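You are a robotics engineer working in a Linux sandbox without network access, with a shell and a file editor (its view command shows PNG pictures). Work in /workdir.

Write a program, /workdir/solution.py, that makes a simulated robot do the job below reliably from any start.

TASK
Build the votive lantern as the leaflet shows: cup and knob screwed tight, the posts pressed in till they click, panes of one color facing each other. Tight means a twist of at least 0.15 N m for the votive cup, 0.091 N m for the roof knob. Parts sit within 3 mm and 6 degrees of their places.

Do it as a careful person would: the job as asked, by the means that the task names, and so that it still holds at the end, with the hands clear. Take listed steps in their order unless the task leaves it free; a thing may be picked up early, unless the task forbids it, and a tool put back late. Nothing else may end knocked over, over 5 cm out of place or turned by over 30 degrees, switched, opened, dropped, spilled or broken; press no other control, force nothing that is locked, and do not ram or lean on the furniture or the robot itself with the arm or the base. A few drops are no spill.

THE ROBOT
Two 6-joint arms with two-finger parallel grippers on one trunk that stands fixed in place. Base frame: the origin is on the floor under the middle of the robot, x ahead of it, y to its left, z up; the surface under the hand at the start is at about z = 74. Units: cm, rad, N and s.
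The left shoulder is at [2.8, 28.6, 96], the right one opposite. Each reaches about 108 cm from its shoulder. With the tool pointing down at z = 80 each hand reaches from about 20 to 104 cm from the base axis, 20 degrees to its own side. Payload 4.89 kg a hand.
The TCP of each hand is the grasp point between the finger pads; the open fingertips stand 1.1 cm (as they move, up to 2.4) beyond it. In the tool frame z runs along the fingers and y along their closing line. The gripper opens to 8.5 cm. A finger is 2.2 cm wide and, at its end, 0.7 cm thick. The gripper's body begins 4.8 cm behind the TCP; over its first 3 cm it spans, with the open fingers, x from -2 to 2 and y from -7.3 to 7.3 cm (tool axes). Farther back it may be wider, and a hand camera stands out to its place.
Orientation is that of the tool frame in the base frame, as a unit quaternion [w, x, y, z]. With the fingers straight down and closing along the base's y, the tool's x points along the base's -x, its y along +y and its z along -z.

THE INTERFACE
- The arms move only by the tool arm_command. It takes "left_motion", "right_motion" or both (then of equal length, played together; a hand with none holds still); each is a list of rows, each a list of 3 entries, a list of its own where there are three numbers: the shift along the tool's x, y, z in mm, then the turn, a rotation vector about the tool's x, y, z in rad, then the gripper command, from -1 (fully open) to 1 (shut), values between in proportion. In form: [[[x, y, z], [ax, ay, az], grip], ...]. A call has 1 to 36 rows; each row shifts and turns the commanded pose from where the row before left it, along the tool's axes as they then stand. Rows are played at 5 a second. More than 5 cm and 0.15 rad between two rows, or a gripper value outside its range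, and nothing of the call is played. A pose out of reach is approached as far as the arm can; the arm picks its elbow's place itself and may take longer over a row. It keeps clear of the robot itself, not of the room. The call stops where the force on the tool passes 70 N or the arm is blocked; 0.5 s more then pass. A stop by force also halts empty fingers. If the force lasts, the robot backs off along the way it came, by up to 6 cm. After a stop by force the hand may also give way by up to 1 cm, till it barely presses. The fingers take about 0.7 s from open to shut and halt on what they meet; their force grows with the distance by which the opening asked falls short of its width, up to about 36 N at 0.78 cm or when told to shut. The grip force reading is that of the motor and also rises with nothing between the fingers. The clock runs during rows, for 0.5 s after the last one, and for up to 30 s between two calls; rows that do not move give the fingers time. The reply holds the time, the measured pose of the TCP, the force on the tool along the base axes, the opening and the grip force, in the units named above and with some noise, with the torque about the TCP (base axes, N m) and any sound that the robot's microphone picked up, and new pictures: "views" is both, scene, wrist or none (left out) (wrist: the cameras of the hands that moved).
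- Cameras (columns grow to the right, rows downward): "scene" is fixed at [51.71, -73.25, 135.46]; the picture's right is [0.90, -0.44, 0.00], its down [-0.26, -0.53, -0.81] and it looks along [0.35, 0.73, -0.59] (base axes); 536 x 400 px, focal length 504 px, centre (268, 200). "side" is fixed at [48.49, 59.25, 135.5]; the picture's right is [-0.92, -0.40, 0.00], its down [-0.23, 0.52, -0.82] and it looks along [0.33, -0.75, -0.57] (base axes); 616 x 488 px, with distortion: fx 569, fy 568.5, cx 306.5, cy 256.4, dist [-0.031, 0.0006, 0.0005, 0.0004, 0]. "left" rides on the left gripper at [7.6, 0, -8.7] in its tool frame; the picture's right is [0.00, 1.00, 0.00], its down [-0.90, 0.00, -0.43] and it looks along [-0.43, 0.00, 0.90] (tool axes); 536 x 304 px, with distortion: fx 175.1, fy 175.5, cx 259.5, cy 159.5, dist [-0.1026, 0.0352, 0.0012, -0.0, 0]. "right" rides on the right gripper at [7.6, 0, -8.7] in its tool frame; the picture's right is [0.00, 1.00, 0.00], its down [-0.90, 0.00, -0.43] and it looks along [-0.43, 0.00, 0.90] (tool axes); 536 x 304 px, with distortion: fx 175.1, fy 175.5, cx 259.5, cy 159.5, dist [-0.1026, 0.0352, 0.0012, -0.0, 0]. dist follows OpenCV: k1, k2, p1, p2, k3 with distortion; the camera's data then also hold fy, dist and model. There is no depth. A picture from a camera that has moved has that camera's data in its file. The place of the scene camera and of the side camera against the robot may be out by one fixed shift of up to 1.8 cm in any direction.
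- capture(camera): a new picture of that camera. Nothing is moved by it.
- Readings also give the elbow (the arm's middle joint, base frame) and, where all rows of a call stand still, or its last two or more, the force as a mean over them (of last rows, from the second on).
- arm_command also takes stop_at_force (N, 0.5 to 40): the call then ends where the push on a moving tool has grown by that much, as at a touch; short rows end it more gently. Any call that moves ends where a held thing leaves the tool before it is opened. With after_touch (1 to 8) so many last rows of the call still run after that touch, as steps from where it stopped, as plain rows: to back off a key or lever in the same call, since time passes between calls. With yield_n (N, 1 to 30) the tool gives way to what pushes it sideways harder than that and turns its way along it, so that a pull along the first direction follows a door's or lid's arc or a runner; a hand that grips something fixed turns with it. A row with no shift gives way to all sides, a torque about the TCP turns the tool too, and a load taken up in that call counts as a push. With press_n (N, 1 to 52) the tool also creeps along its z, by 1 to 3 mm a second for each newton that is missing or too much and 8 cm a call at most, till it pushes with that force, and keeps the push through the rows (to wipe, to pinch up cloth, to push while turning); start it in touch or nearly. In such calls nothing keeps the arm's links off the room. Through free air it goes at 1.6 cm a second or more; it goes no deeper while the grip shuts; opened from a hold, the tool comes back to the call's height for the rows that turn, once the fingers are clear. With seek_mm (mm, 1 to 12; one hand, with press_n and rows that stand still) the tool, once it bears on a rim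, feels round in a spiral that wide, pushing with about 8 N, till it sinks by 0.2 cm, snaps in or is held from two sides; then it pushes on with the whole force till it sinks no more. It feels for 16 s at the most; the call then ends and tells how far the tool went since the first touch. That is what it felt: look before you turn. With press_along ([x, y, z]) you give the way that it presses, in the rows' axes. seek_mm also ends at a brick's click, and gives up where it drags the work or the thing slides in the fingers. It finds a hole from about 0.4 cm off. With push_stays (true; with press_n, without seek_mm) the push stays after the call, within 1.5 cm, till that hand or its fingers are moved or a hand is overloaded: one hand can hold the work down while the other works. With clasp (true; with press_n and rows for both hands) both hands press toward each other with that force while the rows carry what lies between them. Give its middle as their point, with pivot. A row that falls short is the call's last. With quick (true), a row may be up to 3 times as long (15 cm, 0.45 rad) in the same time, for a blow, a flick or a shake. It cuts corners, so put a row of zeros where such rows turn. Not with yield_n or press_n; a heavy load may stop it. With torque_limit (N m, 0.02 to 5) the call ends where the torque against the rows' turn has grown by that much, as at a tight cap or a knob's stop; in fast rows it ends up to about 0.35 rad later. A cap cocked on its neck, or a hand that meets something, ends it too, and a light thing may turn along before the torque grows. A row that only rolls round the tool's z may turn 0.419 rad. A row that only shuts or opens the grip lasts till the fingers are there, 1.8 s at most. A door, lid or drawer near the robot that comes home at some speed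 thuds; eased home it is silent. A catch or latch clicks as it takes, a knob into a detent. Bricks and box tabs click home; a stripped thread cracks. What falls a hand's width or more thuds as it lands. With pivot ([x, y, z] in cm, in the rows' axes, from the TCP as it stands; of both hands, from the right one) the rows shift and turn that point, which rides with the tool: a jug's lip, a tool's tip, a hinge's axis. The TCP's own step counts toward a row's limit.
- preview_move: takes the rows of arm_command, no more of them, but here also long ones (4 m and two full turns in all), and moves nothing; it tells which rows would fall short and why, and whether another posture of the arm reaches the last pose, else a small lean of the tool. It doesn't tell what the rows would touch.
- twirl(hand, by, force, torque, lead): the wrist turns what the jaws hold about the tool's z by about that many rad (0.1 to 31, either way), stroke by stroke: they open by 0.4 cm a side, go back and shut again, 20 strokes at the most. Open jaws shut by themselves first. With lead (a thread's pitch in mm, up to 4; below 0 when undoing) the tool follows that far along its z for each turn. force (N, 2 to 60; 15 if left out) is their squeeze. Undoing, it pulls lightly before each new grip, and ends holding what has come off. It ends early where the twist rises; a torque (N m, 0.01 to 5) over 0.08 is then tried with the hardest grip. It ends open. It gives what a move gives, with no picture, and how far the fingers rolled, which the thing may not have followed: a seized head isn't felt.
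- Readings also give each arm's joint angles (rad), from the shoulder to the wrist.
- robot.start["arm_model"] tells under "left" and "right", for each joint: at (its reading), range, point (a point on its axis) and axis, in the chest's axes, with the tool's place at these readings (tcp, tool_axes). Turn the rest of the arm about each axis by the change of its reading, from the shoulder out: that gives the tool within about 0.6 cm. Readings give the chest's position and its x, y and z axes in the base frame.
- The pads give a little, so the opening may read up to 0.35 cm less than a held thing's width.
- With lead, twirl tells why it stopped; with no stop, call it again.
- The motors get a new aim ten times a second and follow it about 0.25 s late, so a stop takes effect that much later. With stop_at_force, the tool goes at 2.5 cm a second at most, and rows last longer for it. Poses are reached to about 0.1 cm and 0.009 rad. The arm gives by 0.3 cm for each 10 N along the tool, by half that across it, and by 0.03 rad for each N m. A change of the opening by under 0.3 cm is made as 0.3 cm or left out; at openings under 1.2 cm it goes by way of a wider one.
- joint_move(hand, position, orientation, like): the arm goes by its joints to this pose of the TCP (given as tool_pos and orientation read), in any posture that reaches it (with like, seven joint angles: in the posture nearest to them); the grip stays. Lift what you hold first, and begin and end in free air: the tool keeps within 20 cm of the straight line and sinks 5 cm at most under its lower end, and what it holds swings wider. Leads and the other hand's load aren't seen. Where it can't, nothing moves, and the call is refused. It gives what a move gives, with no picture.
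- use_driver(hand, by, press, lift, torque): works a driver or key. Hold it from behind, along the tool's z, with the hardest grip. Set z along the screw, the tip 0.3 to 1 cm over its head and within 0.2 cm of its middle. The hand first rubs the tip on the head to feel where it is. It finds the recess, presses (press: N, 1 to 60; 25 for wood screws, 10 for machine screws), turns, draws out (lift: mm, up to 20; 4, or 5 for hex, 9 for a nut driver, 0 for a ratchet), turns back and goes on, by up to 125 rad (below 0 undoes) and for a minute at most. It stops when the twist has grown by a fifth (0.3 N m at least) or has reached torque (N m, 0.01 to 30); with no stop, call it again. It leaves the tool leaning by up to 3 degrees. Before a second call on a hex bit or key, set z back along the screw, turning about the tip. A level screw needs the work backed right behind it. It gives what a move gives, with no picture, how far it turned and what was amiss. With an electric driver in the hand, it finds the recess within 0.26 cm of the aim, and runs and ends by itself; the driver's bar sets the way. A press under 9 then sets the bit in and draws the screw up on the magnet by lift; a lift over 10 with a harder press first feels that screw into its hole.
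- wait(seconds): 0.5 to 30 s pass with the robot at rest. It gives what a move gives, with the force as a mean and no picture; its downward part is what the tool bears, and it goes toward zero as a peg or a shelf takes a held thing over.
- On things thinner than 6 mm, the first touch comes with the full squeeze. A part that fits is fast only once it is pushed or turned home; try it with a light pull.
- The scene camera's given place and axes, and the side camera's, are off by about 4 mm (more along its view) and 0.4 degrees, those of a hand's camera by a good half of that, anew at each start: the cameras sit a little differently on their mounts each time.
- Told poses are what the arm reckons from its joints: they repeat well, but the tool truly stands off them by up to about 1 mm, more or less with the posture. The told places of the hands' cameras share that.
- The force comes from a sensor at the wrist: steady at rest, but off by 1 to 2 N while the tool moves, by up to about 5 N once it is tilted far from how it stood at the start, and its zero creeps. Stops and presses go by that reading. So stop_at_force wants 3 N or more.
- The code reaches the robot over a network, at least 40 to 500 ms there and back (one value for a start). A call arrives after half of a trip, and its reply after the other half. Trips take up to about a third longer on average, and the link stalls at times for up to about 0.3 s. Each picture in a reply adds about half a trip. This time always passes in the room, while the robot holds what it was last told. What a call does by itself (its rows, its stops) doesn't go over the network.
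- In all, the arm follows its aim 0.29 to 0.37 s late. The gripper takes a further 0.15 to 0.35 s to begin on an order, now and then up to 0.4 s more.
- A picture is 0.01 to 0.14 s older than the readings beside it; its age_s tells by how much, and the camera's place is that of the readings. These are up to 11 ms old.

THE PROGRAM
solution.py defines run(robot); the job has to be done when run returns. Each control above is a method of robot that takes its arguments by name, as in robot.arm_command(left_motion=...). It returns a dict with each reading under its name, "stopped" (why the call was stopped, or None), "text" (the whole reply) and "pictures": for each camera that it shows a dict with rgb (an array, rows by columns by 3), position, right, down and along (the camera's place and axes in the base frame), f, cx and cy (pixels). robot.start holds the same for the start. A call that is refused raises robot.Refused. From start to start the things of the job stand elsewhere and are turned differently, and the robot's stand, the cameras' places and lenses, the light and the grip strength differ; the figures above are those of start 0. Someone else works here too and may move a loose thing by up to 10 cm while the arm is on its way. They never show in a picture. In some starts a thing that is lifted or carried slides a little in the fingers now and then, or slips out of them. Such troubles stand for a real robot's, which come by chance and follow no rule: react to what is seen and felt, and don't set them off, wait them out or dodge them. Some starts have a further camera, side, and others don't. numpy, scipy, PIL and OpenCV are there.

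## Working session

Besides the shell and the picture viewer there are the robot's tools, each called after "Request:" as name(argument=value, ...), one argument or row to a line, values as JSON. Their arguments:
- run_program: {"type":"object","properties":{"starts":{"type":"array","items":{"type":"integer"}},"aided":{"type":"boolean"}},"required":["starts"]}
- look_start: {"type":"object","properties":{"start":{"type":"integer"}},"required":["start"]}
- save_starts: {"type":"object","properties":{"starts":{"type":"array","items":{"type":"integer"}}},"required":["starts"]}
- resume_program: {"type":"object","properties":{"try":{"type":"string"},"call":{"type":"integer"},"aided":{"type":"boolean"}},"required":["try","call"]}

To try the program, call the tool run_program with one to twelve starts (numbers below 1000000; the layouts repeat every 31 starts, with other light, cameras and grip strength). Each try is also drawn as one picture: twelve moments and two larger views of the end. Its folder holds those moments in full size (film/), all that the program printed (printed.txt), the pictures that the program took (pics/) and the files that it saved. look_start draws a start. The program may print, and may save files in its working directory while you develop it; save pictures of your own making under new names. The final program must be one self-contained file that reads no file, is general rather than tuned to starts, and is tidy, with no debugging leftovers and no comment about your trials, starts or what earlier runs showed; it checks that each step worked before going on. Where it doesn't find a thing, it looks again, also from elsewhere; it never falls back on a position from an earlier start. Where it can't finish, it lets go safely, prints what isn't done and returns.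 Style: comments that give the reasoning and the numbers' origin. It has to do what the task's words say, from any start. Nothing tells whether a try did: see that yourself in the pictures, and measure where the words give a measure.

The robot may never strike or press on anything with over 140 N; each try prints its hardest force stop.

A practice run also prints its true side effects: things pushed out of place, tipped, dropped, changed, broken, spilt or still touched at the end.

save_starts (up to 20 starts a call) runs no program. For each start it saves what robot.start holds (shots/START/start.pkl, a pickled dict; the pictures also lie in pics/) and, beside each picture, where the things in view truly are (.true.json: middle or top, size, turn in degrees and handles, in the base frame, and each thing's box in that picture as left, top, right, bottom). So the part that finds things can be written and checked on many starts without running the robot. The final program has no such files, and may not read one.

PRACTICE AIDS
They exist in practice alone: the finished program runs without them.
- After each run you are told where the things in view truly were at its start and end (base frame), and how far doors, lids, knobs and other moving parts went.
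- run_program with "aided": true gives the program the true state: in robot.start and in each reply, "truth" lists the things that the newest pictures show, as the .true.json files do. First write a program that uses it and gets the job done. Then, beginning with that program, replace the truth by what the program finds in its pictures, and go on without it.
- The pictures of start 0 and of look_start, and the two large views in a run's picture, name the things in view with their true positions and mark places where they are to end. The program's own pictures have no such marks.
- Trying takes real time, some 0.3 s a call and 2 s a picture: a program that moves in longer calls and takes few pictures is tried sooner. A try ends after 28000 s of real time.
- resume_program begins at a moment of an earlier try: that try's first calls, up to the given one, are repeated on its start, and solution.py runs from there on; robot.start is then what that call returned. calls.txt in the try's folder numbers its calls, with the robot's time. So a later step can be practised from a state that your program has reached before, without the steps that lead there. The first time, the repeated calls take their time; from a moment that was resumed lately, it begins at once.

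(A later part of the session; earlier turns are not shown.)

```bash
cd /workdir && cat dev/build.sh && wc -l dev/src/*.py dev/rec.py && cat dev/src/00_head.py dev/src/10_geom.py dev/src/20_shapes.py
```

```text
#!/bin/sh
cd /workdir; cat dev/src/*.py > solution.py
[ "$1" = final ] || cat dev/rec.py >> solution.py
python3 -m py_compile solution.py && wc -l solution.py
   31 dev/src/00_head.py
   57 dev/src/10_geom.py
  195 dev/src/20_shapes.py
  276 dev/src/30_vision.py
  149 dev/src/40_arm.py
   92 dev/src/50_plan.py
  527 dev/src/60_task.py
   65 dev/rec.py
 1392 total
"""Builds the votive lantern of the leaflet with a two-armed robot.

The parts are found in the hand cameras' pictures by their colour and placed
exactly by fitting their outlines. Each is picked with whichever hand and lean
reaches both it and its seat, measured again in the fingers over the seat, and
lowered by touch. Every step is checked before the next one begins.

Units are cm, rad and N. A pose is a 4 x 4 matrix in the robot's base frame.
"""
import collections
import functools
import itertools
import math

import cv2
import numpy as np
from numpy.linalg import inv as inverse
from scipy.spatial import ConvexHull
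from scipy.spatial.distance import cdist
from scipy.spatial.transform import Rotation

TABLE = 74.0                      # height of the work top, as the task gives it
SIDE = {"left": 1, "right": -1}   # sign of y on each hand's own side
UP = np.array([0.0, 0.0, 1.0])
QUARTER = math.pi / 2


class Trouble(Exception):
    """A step did not go as it should; the text says what was seen or felt."""


# ---------------------------------------------------------------- geometry

def turn(vector):
    """The matrix of a rotation vector."""
    return Rotation.from_rotvec(vector).as_matrix()


def rotvec(matrix):
    """The rotation vector of a matrix, or of a pose's rotation."""
    return Rotation.from_matrix(matrix[:3, :3]).as_rotvec()


def pose(place=(0, 0, 0), axes=None, yaw=0.0):
    """A pose at a place, with the given axes or else turned about z by yaw."""
    out = np.eye(4)
    out[:3, :3] = turn(UP * yaw) if axes is None else axes
    out[:3, 3] = place
    return out


def shifted(at, by):
    """A pose shifted along the base axes."""
    return pose(at[:3, 3] + by, at[:3, :3])


def carry(at, points):
    """Points given in a pose's own frame, in the frame outside it."""
    return np.asarray(points, float) @ at[:3, :3].T + at[:3, 3]


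def unit(vectors):
    return vectors / (np.linalg.norm(vectors, axis=-1, keepdims=True) + 1e-12)


def wrap(angle, period=2 * math.pi):
    return (angle + period / 2) % period - period / 2


def yaw_of(at):
    return math.atan2(at[1, 0] - at[0, 1], at[0, 0] + at[1, 1])


def lean_of(at):
    """The angle between a pose's z and the vertical."""
    return math.acos(np.clip(at[2, 2], -1, 1))


def apart(one, other):
    """The distance between the places of two poses."""
    return float(np.linalg.norm(one[:3, 3] - other[:3, 3]))


def tool_axes(yaw, lean=0.0):
    """Fingers down, the camera toward -x at yaw 0; a lean tips them toward +x."""
    return turn(UP * yaw) @ turn([0, math.pi - lean, 0])


# ------------------------------------------------------------------ shapes

class Solid:
    """A convex body of one colour: its planes, and points along its edges."""

    def __init__(self, colour, corners):
        self.colour = colour
        self.corners = np.asarray(corners, float)
        hull = ConvexHull(self.corners)
        self.planes = np.unique(hull.equations.round(5), axis=0)
        self.hull = hull

    def edges(self):
        """Rows of point, direction and the two faces' normals, 3 mm apart."""
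        hull = self.hull
        for one, neighbours in enumerate(hull.neighbors):
            for corner, other in enumerate(neighbours):
                first, second = hull.equations[[one, other], :3]
                if other > one and first @ second < 0.9999:
                    a, b = self.corners[np.delete(hull.simplices[one], corner)]
                    count = max(1, round(np.linalg.norm(b - a) / 0.3))
                    for share in (np.arange(count) + 0.5) / count:
                        yield a + share * (b - a), unit(b - a), first, second


class Shape:
    """A body made of convex solids, with its origin in the middle of its foot."""

    def __init__(self, *solids):
        self.solids = solids
        self.colour = solids[0].colour
        self.corners = np.vstack([solid.corners for solid in solids])
        self.low, self.high = self.corners.min(0), self.corners.max(0)
        self.middle = (self.low + self.high) / 2
        self.radius = np.linalg.norm(self.corners - self.middle, axis=1).max()
        self.planes = np.vstack([solid.planes for solid in solids])
        self.firsts = np.cumsum([0] + [len(solid.planes) for solid in solids[:-1]])

    def distance(self, points):
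        """How far points are outside (below 0: inside); never overestimated."""
        over = points @ self.planes[:, :3].T + self.planes[:, 3]
        return np.maximum.reduceat(over, self.firsts, axis=1).min(axis=1)

    def cast(self, origin, rays):
        """For each ray, how far it goes to the body, and which solid it meets."""
        room = -(self.planes[:, :3] @ origin + self.planes[:, 3])
        slope = rays @ self.planes[:, :3].T
        along = room / np.where(np.abs(slope) < 1e-9, 1e-9, slope)
        enter = np.maximum.reduceat(np.where(slope < 0, along, 0), self.firsts, axis=1)
        leave = np.minimum.reduceat(np.where(slope < 0, np.inf, along), self.firsts, axis=1)
        enter[(enter >= leave) | (enter <= 0)] = np.inf   # a camera sees out of its own case
        return enter.min(axis=1), enter.argmin(axis=1)

    def edges(self):
        """Edge points as Solid.edges gives them, and the solid that owns each."""
        rows = [list(solid.edges()) for solid in self.solids]
        owner = np.repeat(np.arange(len(rows)), [len(part) for part in rows])
        return np.array(sum(rows, [])), owner

    def skin(self):
        """Points at most about 6 mm apart all over the surface."""
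        step = max(0.6, self.radius / 25)
        axes = [np.linspace(a, b, math.ceil((b - a) / step) + 1)
                for a, b in zip(self.low, self.high)]
        grid = np.stack(np.meshgrid(*axes), -1).reshape(-1, 3)
        depth = self.distance(grid)
        return np.vstack([grid[(depth < 0.01) & (depth > -step)], self.corners])


def block(colour, *rings, at=(0, 0)):
    """A solid through rectangles, each (z, half width) or (z, half x, half y)."""
    return Solid(colour, [(at[0] + i * ring[1], at[1] + j * ring[-1], ring[0])
                          for ring in rings for i in (-1, 1) for j in (-1, 1)])


def lathed(colour, *rings, sides=24):
    """A round solid through circles, each (z, radius)."""
    angles = np.arange(sides) * 2 * math.pi / sides
    return Solid(colour, [(radius * math.cos(a), radius * math.sin(a), z)
                          for z, radius in rings for a in angles])


def cuboid(colour, xs, ys, zs):
    return Solid(colour, list(itertools.product(xs, ys, zs)))


# The sizes below were measured on the parts, in close pictures and by touch.
PITCH = 4.3   # posts, sockets and panes stand this far from the lantern's axis
CORNERS = [(PITCH, PITCH), (-PITCH, PITCH), (-PITCH, -PITCH), (PITCH, -PITCH)]
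POST_ROW = (-7.5, -2.5, 2.5, 7.5)   # places along the post holder
PANE_ROW = (-6.6, -2.2, 2.2, 6.6)   # places along the pane rack
SLOT_FLOOR = 0.6                    # height at which both hold their parts
SHOULDER = 10.9                     # a post's length without its pin

BASE = Shape(block("stone", (0, 5.9), (3.0, 5.9)),
             lathed("brass", (3.0, 0.3), (4.0, 0.3), sides=8),
             *[block("hole", (3.0, 0.82), (3.01, 0.82), at=at) for at in CORNERS])
CUP = Shape(lathed("brass", (1.45, 2.26), (3.4, 2.26)), lathed("brass", (0, 1.0), (1.45, 1.0)))
CANDLE = Shape(lathed("wax", (0, 1.8), (4.05, 1.9)))
POST = Shape(block("black", (0, 0.6), (0.3, 0.77), (10.6, 0.77), (SHOULDER, 0.6)),
             lathed("black", (SHOULDER, 0.3), (11.4, 0.3), (11.9, 0.08), sides=8))
ORANGE_PANE = Shape(block("orange", (0, 3.85, 0.15), (9.5, 3.85, 0.15)))
GREEN_PANE = Shape(block("green", (0, 3.85, 0.15), (9.5, 3.85, 0.15)))
FRAME = Shape(*[cuboid("walnut", (-5.6, 5.6), (3.5 * s, 5.6 * s), (0, 1.2)) for s in (-1, 1)],
              *[cuboid("walnut", (3.5 * s, 5.6 * s), (-5.6, 5.6), (0, 1.2)) for s in (-1, 1)],
              *[block("hole", (1.2, 0.35), (1.21, 0.35), at=at) for at in CORNERS])
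ROOF = Shape(block("slate", (0.65, 5.4), (0.95, 5.4), (3.3, 2.0)),
             block("slate", (0, 3.4), (0.65, 3.4)),
             lathed("slate", (3.3, 1.7), (4.7, 1.7)),
             lathed("brass", (4.7, 0.3), (5.7, 0.3), sides=8))
KNOB = Shape(lathed("brass", (0, 1.28), (1.35, 1.28), (1.7, 1.0), (1.95, 0.6), (2.05, 0.2), sides=16))
POST_HOLDER = Shape(block("beech", (0, 10.0, 2.8), (2.4, 10.0, 2.8)))
PANE_RACK = Shape(block("beech", (0, 5.0, 8.5), (2.2, 5.0, 8.5)))
# The leaflet leans back from its origin; from above, its foot shows as a pale strip.
LEAFLET = Shape(Solid("paper", [(x, y + back, z) for x in (-21, 21) for back in (0, 0.4)
                                for y, z in ((0, 0), (11.7, 26.5))]))
LEAFLET_FOOT = Shape(cuboid("paper", (-21, 21), (0.2, 1.2), (0, 0.4)))


def fingertip(opening):
    """How far the fingertips stand beyond the TCP: the links swing on an arc."""
    return 2.4 - 1.3 * (min(opening, 8.5) / 8.5) ** 2.6


@functools.lru_cache(maxsize=None)
def hand_shape(opening):
    """The gripper in its tool frame, from the task's figures and from pictures."""
    half, tip = opening / 2, fingertip(opening)
    elbow = 6.4 + 0.9 * opening / 8.5

    def link(side, width, *outline):
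        return Solid("hand", [(x, side * y, z) for x in (-width, width) for y, z in outline])

    solids = [cuboid("hand", (-2, 2), (-3.8, 3.8), (-9, -5.4)),
              lathed("hand", (-15, 4.0), (-8, 4.0), sides=8),
              cuboid("hand", (3, 10), (-2.2, 2.2), (-12.5, -7.0)),     # camera
              cuboid("hand", (-5.5, -3), (-1.5, 1.5), (-12.5, -7.5))]  # plug
    for side in (-1, 1):
        solids += [
            link(side, 1.1, (half, tip), (half + 0.7, tip), (half + 1.4, tip - 0.7),
                 (half + 1.4, tip - 5.5), (half, tip - 5.5)),
            link(side, 1.5, (half + 0.6, tip - 3.8), (half + 2.9, tip - 3.8),
                 (elbow, -7.0), (elbow, -9.3), (half + 0.6, tip - 6.0)),
            link(side, 2.0, (half, tip - 4.0), (half + 1.4, tip - 4.0), (2.4, -8), (0.4, -8))]
    return Shape(*solids)


class Thing:
    """A shape, where it is believed to be, and the things that it carries."""

    def __init__(self, name, shape, at=None):
        self.name, self.shape = name, shape
        self.at = pose() if at is None else at
        self.carrier, self.riders = None, []

    def middle(self):
        return carry(self.at, self.shape.middle)

    def group(self):
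        """The thing and all that rides on it."""
        return [self] + [thing for rider in self.riders for thing in rider.group()]

    def move(self, at):
        """Believe the thing to be at this pose, with its riders as they rode."""
        change = at @ inverse(self.at)
        for thing in self.group():
            thing.at = change @ thing.at

    def ride_on(self, carrier):
        if self.carrier:
            self.carrier.riders.remove(self)
        self.carrier = carrier
        if carrier:
            carrier.riders.append(self)


def cast(things, origin, rays):
    """For each ray, how far it goes to the first of the things, and the colour there."""
    reach = np.full(len(rays), np.inf)
    colour = np.full(len(rays), "table", dtype="U8")
    for thing in things:
        toward = thing.middle() - origin
        near = np.flatnonzero(
            toward @ toward - np.maximum(rays @ toward, 0) ** 2 < thing.shape.radius ** 2)
        if len(near):
            far, solid = thing.shape.cast(carry(inverse(thing.at), origin),
                                          rays[near] @ thing.at[:3, :3])
            first = far < reach[near]
            reach[near[first]] = far[first]
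            colour[near[first]] = np.array([s.colour for s in thing.shape.solids])[solid[first]]
    return reach, colour
```

```bash
cd /workdir && cat dev/src/30_vision.py
```

```text
# ------------------------------------------------------------------ vision

WORK_AREA = np.array([[44.0, -52.0], [112.0, 48.0]])   # the top, as far as the arms reach
WOOD = np.array([150.0, 126.0, 88.0])                  # the top's colour in a balanced picture


def above(value, limit, soft):
    """A soft test of value > limit, from 0 to 1."""
    return np.clip((value - limit) / (2 * soft) + 0.5, 0, 1)


def likeness(colour, rgb):
    """How much balanced pixels look like a material, from 0 to 1.

    Log ratios of the channels hardly change with shading. The limits lie between
    the values sampled from each material; the top itself has a yellow of 0.2 to 0.5
    and lies on the line on which ruddy is 0.
    """
    logs = np.log(rgb + 8)
    light = logs[..., 0] - math.log(WOOD[0] + 8)
    red, yellow = logs[..., 0] - logs[..., 1], logs[..., 1] - logs[..., 2]
    ruddy = red - 0.07 - 0.29 * yellow
    if colour in ("stone", "paper", "slate"):
        grey = above(0.19, yellow, 0.04) * above(0.12, np.abs(red), 0.03)
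        return grey * (above(-0.15, light, 0.15) if colour == "slate" else above(light, -0.3, 0.15))
    tests = {
        "hole": [(-0.35, light, 0.25)],
        "black": [(-0.85, light, 0.3), (0.65, yellow, 0.15), (ruddy, -0.2, 0.06)],
        "brass": [(yellow, 0.55, 0.12), (0.13, ruddy, 0.05), (ruddy, -0.16, 0.04)],
        "orange": [(ruddy, 0.15, 0.05), (yellow, 0.45 * red + 0.1, 0.12)],
        "green": [(-0.13, ruddy, 0.06), (yellow, 0.25, 0.1)],
        "wax": [(red - yellow, 0.2, 0.1)],
        "walnut": [(ruddy, 0.04, 0.025), (0.3, ruddy, 0.06), (0.5, yellow, 0.15)],
        "beech": [(ruddy, 0.035, 0.02), (0.2, ruddy, 0.04), (yellow, 0.2, 0.06),
                  (0.9, yellow, 0.1), (light, -1.0, 0.2)]}
    return np.prod([above(*test) for test in tests[colour]], axis=0)


def sample(image, pixels):
    """An image's values at an array of (column, row) places; 0 outside it."""
    pixels = pixels.astype(np.float32)
    return cv2.remap(image, pixels[..., 0], pixels[..., 1], cv2.INTER_LINEAR)


class Camera:
    """What has been learnt about one hand's camera."""

    def __init__(self):
        self.mount = np.eye(4)   # its true pose in the frame of its told pose
        self.wood = WOOD         # how the table looked in its last picture


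class View:
    """One picture of a hand camera, balanced on the colour of the table."""

    def __init__(self, picture, camera, hand, things):
        axes = np.array([picture[key] for key in ("right", "down", "along")]).T
        self.told = pose(picture["position"], Rotation.from_matrix(axes).as_matrix())
        self.camera, self.hand = camera, hand
        self.lens = np.array([[picture["f"], 0, picture["cx"]],
                              [0, picture.get("fy", picture["f"]), picture["cy"]], [0, 0, 1]])
        self.dist = np.array(picture.get("dist", [0.0] * 5), float)
        raw = np.asarray(picture["rgb"], np.float32)
        self.size = np.array(raw.shape[1::-1])

        # Every fourth pixel tells well enough where the own hand and the bare top are.
        rows, columns = np.mgrid[2:raw.shape[0]:4, 2:raw.shape[1]:4]
        rays = self.rays(np.c_[columns.ravel(), rows.ravel()])
        origin = self.at[:3, 3]
        colour = cast(things + [hand], origin, rays)[1]
        hidden = cv2.dilate((colour == "hand").reshape(rows.shape).astype(np.uint8), None)
        self.free = 1 - cv2.resize(hidden, tuple(self.size)).astype(np.float32)
        spots = (origin + rays * (TABLE - origin[2]) / np.minimum(rays[:, 2:], -1e-3))[:, :2]
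        bare = ((colour == "table") & (spots > WORK_AREA[0] + 8).all(1)
                & (spots < WORK_AREA[1] - 10).all(1))
        wood = cv2.blur(raw, (3, 3))[rows, columns].reshape(-1, 3)[bare]
        wood = wood[(wood[:, 0] > 1.3 * wood[:, 2]) & (wood[:, 0] < 1.5 * wood[:, 1])]
        if len(wood) > 200:
            camera.wood = np.median(wood, axis=0)
        self.rgb = raw * (WOOD / camera.wood).astype(np.float32)
        self.looks = {}

    @property
    def at(self):
        return self.told @ self.camera.mount

    def look(self, colour):
        """The picture as likeness to one material."""
        if colour not in self.looks:
            smooth = cv2.GaussianBlur(self.rgb, (0, 0), 0.7)
            self.looks[colour] = likeness(colour, smooth).astype(np.float32)
        return self.looks[colour]

    def rays(self, pixels):
        flat = cv2.undistortPoints(np.asarray(pixels, float).reshape(-1, 1, 2), self.lens, self.dist)
        return unit(np.c_[flat[:, 0], np.ones(len(flat))]) @ self.at[:3, :3].T

    def project(self, points):
        """The pixels of points; those behind the camera land outside the picture."""
        local = carry(inverse(self.at), points)
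        x, y = np.clip(local[:, :2] / np.maximum(local[:, 2:], 1e-3), -3, 3).T
        k1, k2, p1, p2, k3 = self.dist
        square = x * x + y * y
        capped = np.minimum(square, 4)   # the lens model only holds inside the picture
        gain = 1 + capped * (k1 + capped * (k2 + capped * k3))
        bent = np.c_[x * gain + 2 * p1 * x * y + p2 * (square + 2 * x * x),
                     y * gain + 2 * p2 * x * y + p1 * (square + 2 * y * y)]
        return bent * self.lens.diagonal()[:2] + self.lens[:2, 2]


class Sweep:
    """Finds things in a patch of the top by the colours seen at each place and height."""

    CELL = 0.5

    def __init__(self, views, patch):
        self.views = views
        self.xs, self.ys = [np.arange(low, high, self.CELL) for low, high in patch.T]
        self.pixels, self.layers = {}, {}

    def layer(self, colour, height):
        """Likeness to a material over the patch at one height, averaged over the views."""
        if height not in self.pixels:
            points = np.stack(np.meshgrid(self.xs, self.ys, [height], indexing="ij"), -1)
            self.pixels[height] = [view.project(points.reshape(-1, 3)).reshape(len(self.xs), -1, 2)
                                   for view in self.views]
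        if (colour, height) not in self.layers:
            total = weight = 0
            for view, pixels in zip(self.views, self.pixels[height]):
                seen = sample(view.free, pixels)
                total, weight = total + seen * sample(view.look(colour), pixels), weight + seen
            self.layers[colour, height] = total / np.maximum(weight, min(2, len(self.views)))
        return self.layers[colour, height]

    def match(self, thing, at):
        """For each place of a thing that stands as in at: its colours inside less those around."""
        change = at @ inverse(thing.at)
        bodies = [(part.shape, change @ part.at) for part in thing.group()]
        span = max(np.abs(carry(place, shape.corners)[:, :2]).max() for shape, place in bodies)
        count = math.ceil((span + 1.6) / self.CELL)
        cells = np.arange(-count, count + 1) * self.CELL
        score = 0
        colours = {shape.colour for shape, _ in bodies}
        for colour in colours:
            own = [(shape, place) for shape, place in bodies if shape.colour == colour]
            tops = np.concatenate([carry(place, shape.corners)[:, 2] for shape, place in own])
            heights = np.unique(np.round(
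                2 * (tops.min() + np.ptp(tops) * np.array([0.2, 0.5, 0.85]))) / 2)
            points = np.stack(np.meshgrid(cells, cells, heights, indexing="ij"), -1)
            gap = np.min([shape.distance(carry(inverse(place), points.reshape(-1, 3)))
                          for shape, place in own], axis=0).reshape(points.shape[:3])
            inside = gap < 0.2
            around = (gap < 1.6) & (gap.min(axis=2, keepdims=True) > 0.6)
            kernel = inside / max(inside.sum(), 1) - around / max(around.sum(), 1)
            for k, height in enumerate(heights):
                score = score + cv2.filter2D(self.layer(colour, height), -1, kernel[..., k],
                                             borderType=cv2.BORDER_REPLICATE)
        return score / len(colours)

    def guesses(self, thing, stances, most=3):
        """The best few places of a thing as (score, pose); stances are poses at x = y = 0."""
        scores = np.array([self.match(thing, stance) for stance in stances])
        best, found = scores.max(axis=0), []
        for _ in range(most):
            i, j = np.unravel_index(best.argmax(), best.shape)
            stance = stances[scores[:, i, j].argmax()]
            found.append((float(best[i, j]), shifted(stance, [self.xs[i], self.ys[j], 0])))
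            best[max(i - 5, 0):i + 6, max(j - 5, 0):j + 6] = -1
        return found


def outline(thing, view, others, reach):
    """Measures how far a thing's outline in a picture is from where its pose puts it.

    Only edges are used that are in plain sight and have another material behind them.
    Gives the edge points, the gradient of each one's offset (px per cm), the offsets
    (px, nan where no fitting edge lies within reach cm), as three arrays.
    """
    origin = view.at[:3, 3]
    rows, owner = thing.shape.edges
    points = carry(thing.at, rows[:, 0])
    along, first, second = (rows[:, k] @ thing.at[:3, :3].T for k in (1, 2, 3))
    sight = unit(points - origin)
    pixels = view.project(points)
    keep = (((first * sight).sum(1) * (second * sight).sum(1) < 0)
            & (pixels > 4).all(1) & (pixels < view.size - 5).all(1))
    if not keep.any():
        return np.zeros((0, 3)), np.zeros((0, 3)), np.zeros(0)
    points, along, sight, pixels = points[keep], along[keep], sight[keep], pixels[keep]
    colour = np.array([solid.colour for solid in thing.shape.solids])[owner[keep]]

    slope = np.stack([view.project(points + 0.01 * axis) - pixels for axis in np.eye(3)], -1) / 0.01
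    tangent = unit(np.einsum("nij,nj->ni", slope, along))
    normal = tangent[:, ::-1] * [1, -1]
    gradient = np.einsum("ni,nij->nj", normal, slope)
    outward = np.sign((gradient * (first + second)[keep]).sum(1, keepdims=True))
    normal, gradient = normal * outward, gradient * outward

    scene = others + [view.hand]
    depth = np.linalg.norm(points - origin, axis=1)
    before = cast(scene, origin, view.rays(pixels - 1.5 * normal))
    behind = cast(scene, origin, view.rays(pixels + 2.0 * normal))
    keep = ((cast(scene, origin, sight)[0] > depth - 0.05)
            & ((before[1] == colour) | (before[0] > depth - 0.3))
            & (behind[1] != colour) & (behind[1] != "hand") & (behind[0] > depth - 0.6))
    points, gradient, colour = points[keep], gradient[keep], colour[keep]
    if not keep.any():
        return points, gradient, np.zeros(0)

    # Across each edge, in half pixels: the edge is the sharpest change of colour
    # that has the thing's material on its inner side and something else outside.
    limit = np.clip(reach * np.linalg.norm(gradient, axis=1, keepdims=True), 2.0, 16)
    steps = np.arange(-2 * math.ceil(limit.max()) - 12, 2 * math.ceil(limit.max()) + 6) / 2
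    lines = pixels[keep, None] + steps[:, None] * normal[keep, None]
    profile = np.sqrt(sum(sample(view.rgb, lines + side * tangent[keep, None])
                          for side in (-1, 0, 1)) / 3 + 20)
    change = np.linalg.norm(np.roll(profile, 1, 1) - np.roll(profile, -1, 1), axis=2)
    alike = np.zeros(lines.shape[:2])
    for name in set(colour):
        alike[colour == name] = sample(view.look(name), lines[colour == name])
    # Glossy parts mirror their surroundings near the outline, so colour farther in counts too.
    inner = np.max([np.roll(alike, k, 1) * (1 - 0.05 * k) for k in (2, 4, 7, 10)], axis=0)
    contrast = inner - np.roll(alike, -4, 1)
    peak = (change >= np.roll(change, 1, 1)) & (change >= np.roll(change, -1, 1))
    merit = (peak * change * np.maximum(contrast, 0) * (np.abs(steps) < limit)
             * np.exp(-0.5 * (steps / limit) ** 2))
    best = np.clip(merit.argmax(axis=1), 1, len(steps) - 2)
    index = np.arange(len(best))
    low, top, high = (change[index, best + k] for k in (-1, 0, 1))
    offset = steps[best] + 0.25 * (high - low) / np.maximum(2 * top - low - high, 1e-6)
    found = (merit[index, best] > 0) & (contrast[index, best] > 0.15) & (top > 0.2)
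    return points, gradient, np.where(found, offset, np.nan)


def nudge(motion):
    """The pose of a small motion: a shift and a rotation vector."""
    return pose(motion[:3], turn(motion[3:]))


def fit(thing, views, scene, play, axes=np.eye(3), reaches=(1.2, 0.6, 0.3, 0.15), mount=None):
    """Moves a thing, riders and all, till its outline lies on the edges in the views.

    play says how far it may be from its present pose: three shifts and three turns
    about the given axes. With mount, the play of the views' camera, that is fitted too.
    Gives the share of the outline that was confirmed, and the number of points tried.
    """
    group = thing.group()
    scene = group + [other for other in scene if other not in group]
    spread = np.maximum(np.r_[play, np.zeros(6) if mount is None else mount], 1e-5)
    moved = np.zeros(12)
    for reach in reaches:
        pivot = pose(thing.middle(), axes)
        rows, offsets, scales = [], [], []
        for view, part in itertools.product(views, group):
            points, gradient, offset = outline(part, view, scene, reach)
            rows.append(np.hstack([
                sign * vector @ frame[:3, :3] for sign, frame in ((1, pivot), (-1, view.at))
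                for vector in (gradient, np.cross(points - frame[:3, 3], gradient))]))
            offsets.append(offset)
            scales.append(np.maximum(0.3 * reach * np.linalg.norm(gradient, axis=1), 0.5))
        rows, offsets, scales = np.vstack(rows), np.concatenate(offsets), np.concatenate(scales)
        tried, found = len(offsets), ~np.isnan(offsets)
        rows, offsets, scales = rows[found], offsets[found], scales[found]
        step = np.zeros(12)
        for widening in (4, 2, 1, 1, 1):
            # Cauchy weights; neighbouring points share their errors, so each counts as 1.5 px.
            weight = 1 / (1 + ((offsets - rows @ step) / (widening * scales)) ** 2) / 1.5 ** 2
            step = np.linalg.solve((rows.T * weight) @ rows + np.diag(spread ** -2.0),
                                   (rows.T * weight) @ offsets - moved / spread ** 2)
        moved += step
        thing.move(pivot @ nudge(step[:6]) @ inverse(pivot) @ thing.at)
        if mount is not None:
            views[0].camera.mount = views[0].camera.mount @ nudge(step[6:])
    return (np.abs(offsets - rows @ step) < 1.2).sum() / max(tried, 1), tried
```

```bash
cd /workdir && cat dev/src/40_arm.py dev/src/50_plan.py
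```

```text
# -------------------------------------------------------------------- arms

# Link lengths, worked out from the joint axes of robot.start["arm_model"].
UPPER_ARM, FOREARM, WRIST_OFFSET, WRIST_LINK, TOOL_LENGTH = 42.5, 39.2, 13.4, 10.0, 24.2
LINK_RADIUS = 5.8   # covers the housings of the wrist and forearm
ROLL_LIMIT = 2.98   # the last joint ends at 3.05 rad either way
LEAST_SPARE = 0.5   # reach kept in hand, since a straight elbow moves poorly
WIDE_OPEN = 8.5


def shoulder(side):
    return np.array([6.0, 42.0 * side, 96.0])


def posture(side, tool):
    """For a tool pose: the reach to spare, the last joint's angle, points along the links."""
    fingers = tool[:3, 2]
    wrist = tool[:3, 3] - TOOL_LENGTH * fingers
    x, y, _ = wrist - shoulder(side)
    heading = math.atan2(y, x) + side * math.asin(min(WRIST_OFFSET / math.hypot(x, y), 1))
    across = np.array([-math.sin(heading), math.cos(heading), 0])
    axis = unit(np.cross(fingers, across))
    roll = math.atan2(axis @ tool[:3, 1], -axis @ tool[:3, 0])
    knuckle = wrist - WRIST_LINK * axis
    end = knuckle + side * WRIST_OFFSET * across
    span = np.linalg.norm(end - shoulder(side))
    back = (shoulder(side) - end) / span
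    bend = math.acos(np.clip((FOREARM ** 2 + span ** 2 - UPPER_ARM ** 2) / (2 * FOREARM * span), -1, 1))
    forearm = back * math.cos(bend) + np.cross(across, back) * math.sin(bend)
    links = [wrist + 5 * fingers, wrist, wrist - 3 * fingers, (wrist + knuckle) / 2, knuckle,
             (knuckle + end) / 2] + [end + k * forearm for k in (0, 7, 14, 21, 28)]
    return UPPER_ARM + FOREARM - span, roll, np.array(links)


def within_reach(side, tool):
    """The pose, drawn in toward the shoulder if it lies beyond the arm's reach."""
    for _ in range(3):
        lack = LEAST_SPARE - posture(side, tool)[0]
        if lack > 0:
            tool = shifted(tool, lack * unit((shoulder(side) - tool[:3, 3]) * [1, 1, 0]))
    return tool


def heading_to(side, point):
    """The bearing of a point from a shoulder."""
    x, y, _ = point - shoulder(side)
    return math.atan2(y, x)


def line(start, end, step=3.0, extra_turns=0):
    """Poses from start (left out) to end, spinning about the vertical on the way.

    They are at most step cm and 0.13 rad apart; a row may take 5 cm and 0.15 rad.
    """
    spin = yaw_of(end @ inverse(start))
    rest = rotvec(inverse(pose(yaw=spin) @ start) @ end)
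    spin += 2 * math.pi * extra_turns
    count = max(1, math.ceil(apart(start, end) / step),
                math.ceil((abs(spin) + np.linalg.norm(rest)) / 0.13))
    return [pose(start[:3, 3] + share * (end - start)[:3, 3],
                 turn(UP * spin * share) @ start[:3, :3] @ turn(rest * share))
            for share in np.arange(1, count + 1) / count]


class Arm:
    """One arm. Rows add up on the commanded pose, so that is tracked here as the aim."""

    def __init__(self, robot, name):
        self.robot, self.name, self.side = robot, name, SIDE[name]
        self.camera = Camera()
        self.reply = robot.start
        self.aim = self.tool
        self.asked = WIDE_OPEN          # the opening that the fingers are told
        self.held = self.in_hand = None  # a part, and its pose in the tool frame
        self.clicks = 0

    def read(self, key):
        return self.reply[f"{self.name}_{key}"]

    @property
    def tool(self):
        w, x, y, z = self.read("orientation")
        return pose(self.read("tool_pos"), Rotation.from_quat([x, y, z, w]).as_matrix())

    @property
    def opening(self):
        return round(max(self.read("opening"), 0.0), 1)

    def take_in(self, reply):
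        self.reply = reply
        self.clicks += "snap" in reply["text"]
        if self.held:
            self.held.at = self.tool @ self.in_hand

    def play(self, poses, **options):
        """Goes through the poses; gives the reason if that was cut short, else None."""
        grip = 1 - 2 * self.asked / WIDE_OPEN
        for first in range(0, len(poses), 36):
            start, rows = self.aim, []
            for aim in poses[first:first + 36]:
                change = inverse(self.aim) @ aim
                rows.append([(10 * change[:3, 3]).tolist(), rotvec(change).tolist(), grip])
                self.aim = aim
            self.take_in(self.robot.arm_command(**{f"{self.name}_motion": rows}, **options))
            stopped = self.reply["stopped"]
            if stopped and "row's line" in stopped:
                way = unit((self.aim - start)[:3, 3])
                self.aim = shifted(self.aim, way * (way @ (self.tool - self.aim)[:3, 3]))
                return stopped
            if stopped or "out of reach" in self.reply["text"]:
                self.aim = self.tool
                return stopped or "a pose was out of reach"
        return None

    def follow(self, poses):
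        """A move through free air."""
        stopped = self.play(poses)
        if stopped:
            raise Trouble(f"the {self.name} hand was stopped: {stopped}")
        # The aim is only known from rounded readings; at rest in the air it is
        # drawn toward them, which keeps errors from adding up.
        error = inverse(self.aim) @ self.tool
        self.aim = self.aim @ nudge(0.3 * np.r_[error[:3, 3], rotvec(error)])

    def go(self, goal, step=3.0):
        self.follow(line(self.aim, goal, step))

    def rise(self, height):
        self.go(within_reach(self.side, shifted(self.aim, UP * height)), step=1.0)

    def feel(self, goal, force=4.0):
        """Creeps toward a pose; tells whether a touch ended that."""
        stopped = self.play(line(self.aim, goal, step=0.3), stop_at_force=force)
        if stopped and "row's line" not in stopped:
            raise Trouble(f"the {self.name} hand was stopped: {stopped}")
        return bool(stopped)

    def fingers(self, opening):
        if opening != self.asked:
            self.asked = opening
            self.play([self.aim])

    def look(self, things):
        """A picture of this hand's camera, taken once the arm has come to rest."""
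        self.play([self.aim] * 2, views="wrist")
        hand = Thing("hand", hand_shape(self.opening), self.tool)
        return View(self.reply["pictures"][self.name], self.camera, hand, things)


# ---------------------------------------------------------------- planning

class Space:
    """The room for one arm's moves: things as points, the table, and the other arm."""

    def __init__(self, side, things, other_tool):
        self.side = side
        self.points = np.vstack([carry(thing.at, thing.shape.skin) for thing in things]
                                + [np.zeros((1, 3))])
        self.other = np.vstack([posture(-side, other_tool)[2],
                                carry(other_tool, [[0, 0, -4], [5, 0, -10], [0, 0, -12]])])

    def gap(self, shape, at):
        """The least distance from a shape to the things."""
        near = self.points[np.abs(self.points - carry(at, shape.middle)).max(1) < shape.radius + 3]
        return shape.distance(carry(inverse(at), near)).min(initial=3.0)

    def clearance(self, tool, opening, load=None, floor=0.0):
        """The least distance from hand, links and load, a (shape, pose in hand), to anything.

        Fingertips work close over the table, so floor cm are added to the distance from it.
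        """
        links = posture(self.side, tool)[2]
        bodies = [(hand_shape(opening), tool)] + ([(load[0], tool @ load[1])] if load else [])
        gaps = [self.gap(shape, at) for shape, at in bodies]
        gaps += [carry(at, shape.corners)[:, 2].min() - TABLE + floor for shape, at in bodies]
        high = self.points[self.points[:, 2] > links[:, 2].min() - LINK_RADIUS - 3]
        gaps.append(cdist(links, high).min(initial=99) - LINK_RADIUS)
        gaps.append(links[:, 2].min() - TABLE - LINK_RADIUS)
        gaps.append(cdist(np.vstack([links, carry(tool, [[0, 0, -6]])]), self.other).min()
                    - 2 * LINK_RADIUS - 5)
        return min(gaps)

    def route(self, start, goal, opening, load=None):
        """Poses that lead from start to goal well clear of everything, as low as will do."""
        ends = [(end, self.clearance(end, opening, load)) for end in (start, goal)]
        level = max(start[2, 3], goal[2, 3])
        near_robot = pose([58, 18 * self.side, 0], tool_axes(0))
        for detour, rise in itertools.product(([], [near_robot]), (None, 0, 2, 4, 7, 10, 14, 19)):
            if rise is None:
                stops = [start, goal]
            else:
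                stops = [start] + [shifted(at, UP * (level + rise - at[2, 3]))
                                   for at in [start] + detour + [goal]] + [goal]
            poses = self.join(stops)
            # 1.5 cm is kept, except near an end that has less.
            if poses and all(
                    self.clearance(at, opening, load)
                    > min([1.5] + [gap - 0.15 + 0.15 * apart(at, end) for end, gap in ends])
                    for at in poses):
                return poses
        raise Trouble("no clear way to the next pose")

    def join(self, stops):
        """Poses through the stops, spinning the way round that the last joint allows."""
        poses = []
        for start, end in zip(stops, stops[1:]):
            for extra_turns in (0, 1, -1):
                leg = [within_reach(self.side, at) for at in line(start, end, 2.5, extra_turns)]
                rolls = [posture(self.side, at)[1] for at in [start] + leg]
                if np.abs(np.diff(rolls)).max() < 1 and np.abs(rolls[1:]).max() < ROLL_LIMIT + 0.04:
                    break
            else:
                return None
            poses += leg
        return [at for start, end in zip([stops[0]] + poses, poses) for at in line(start, end, 3.5)]


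def strain(side, tools):
    """A cost that grows as poses near the arm's limits; infinite beyond them."""
    cost = 0
    for tool in tools:
        spare, roll, _ = posture(side, tool)
        lean = math.pi - lean_of(tool)
        if spare < LEAST_SPARE or abs(roll) > ROLL_LIMIT or lean > 1.0:
            return math.inf
        cost = max(cost, 4 * lean ** 2 + 0.03 * roll ** 2 + 0.3 * max(2.5 - spare, 0))
    return cost


def pinch(point, bearing, lean, width):
    """The tool pose that pinches a vertical line, its fingertips reaching down to a point.

    bearing and lean are those of tool_axes. With a lean, the line is kept near the
    tips' lower corner, so that the pads cover as much of it as they can.
    """
    axes = tool_axes(bearing, lean)
    aside = 0.9 * math.sin(lean)
    height = (1.1 - abs(aside)) * abs(math.sin(lean))
    return pose(point + UP * height - axes @ [aside, 0, fingertip(width)], axes)
```

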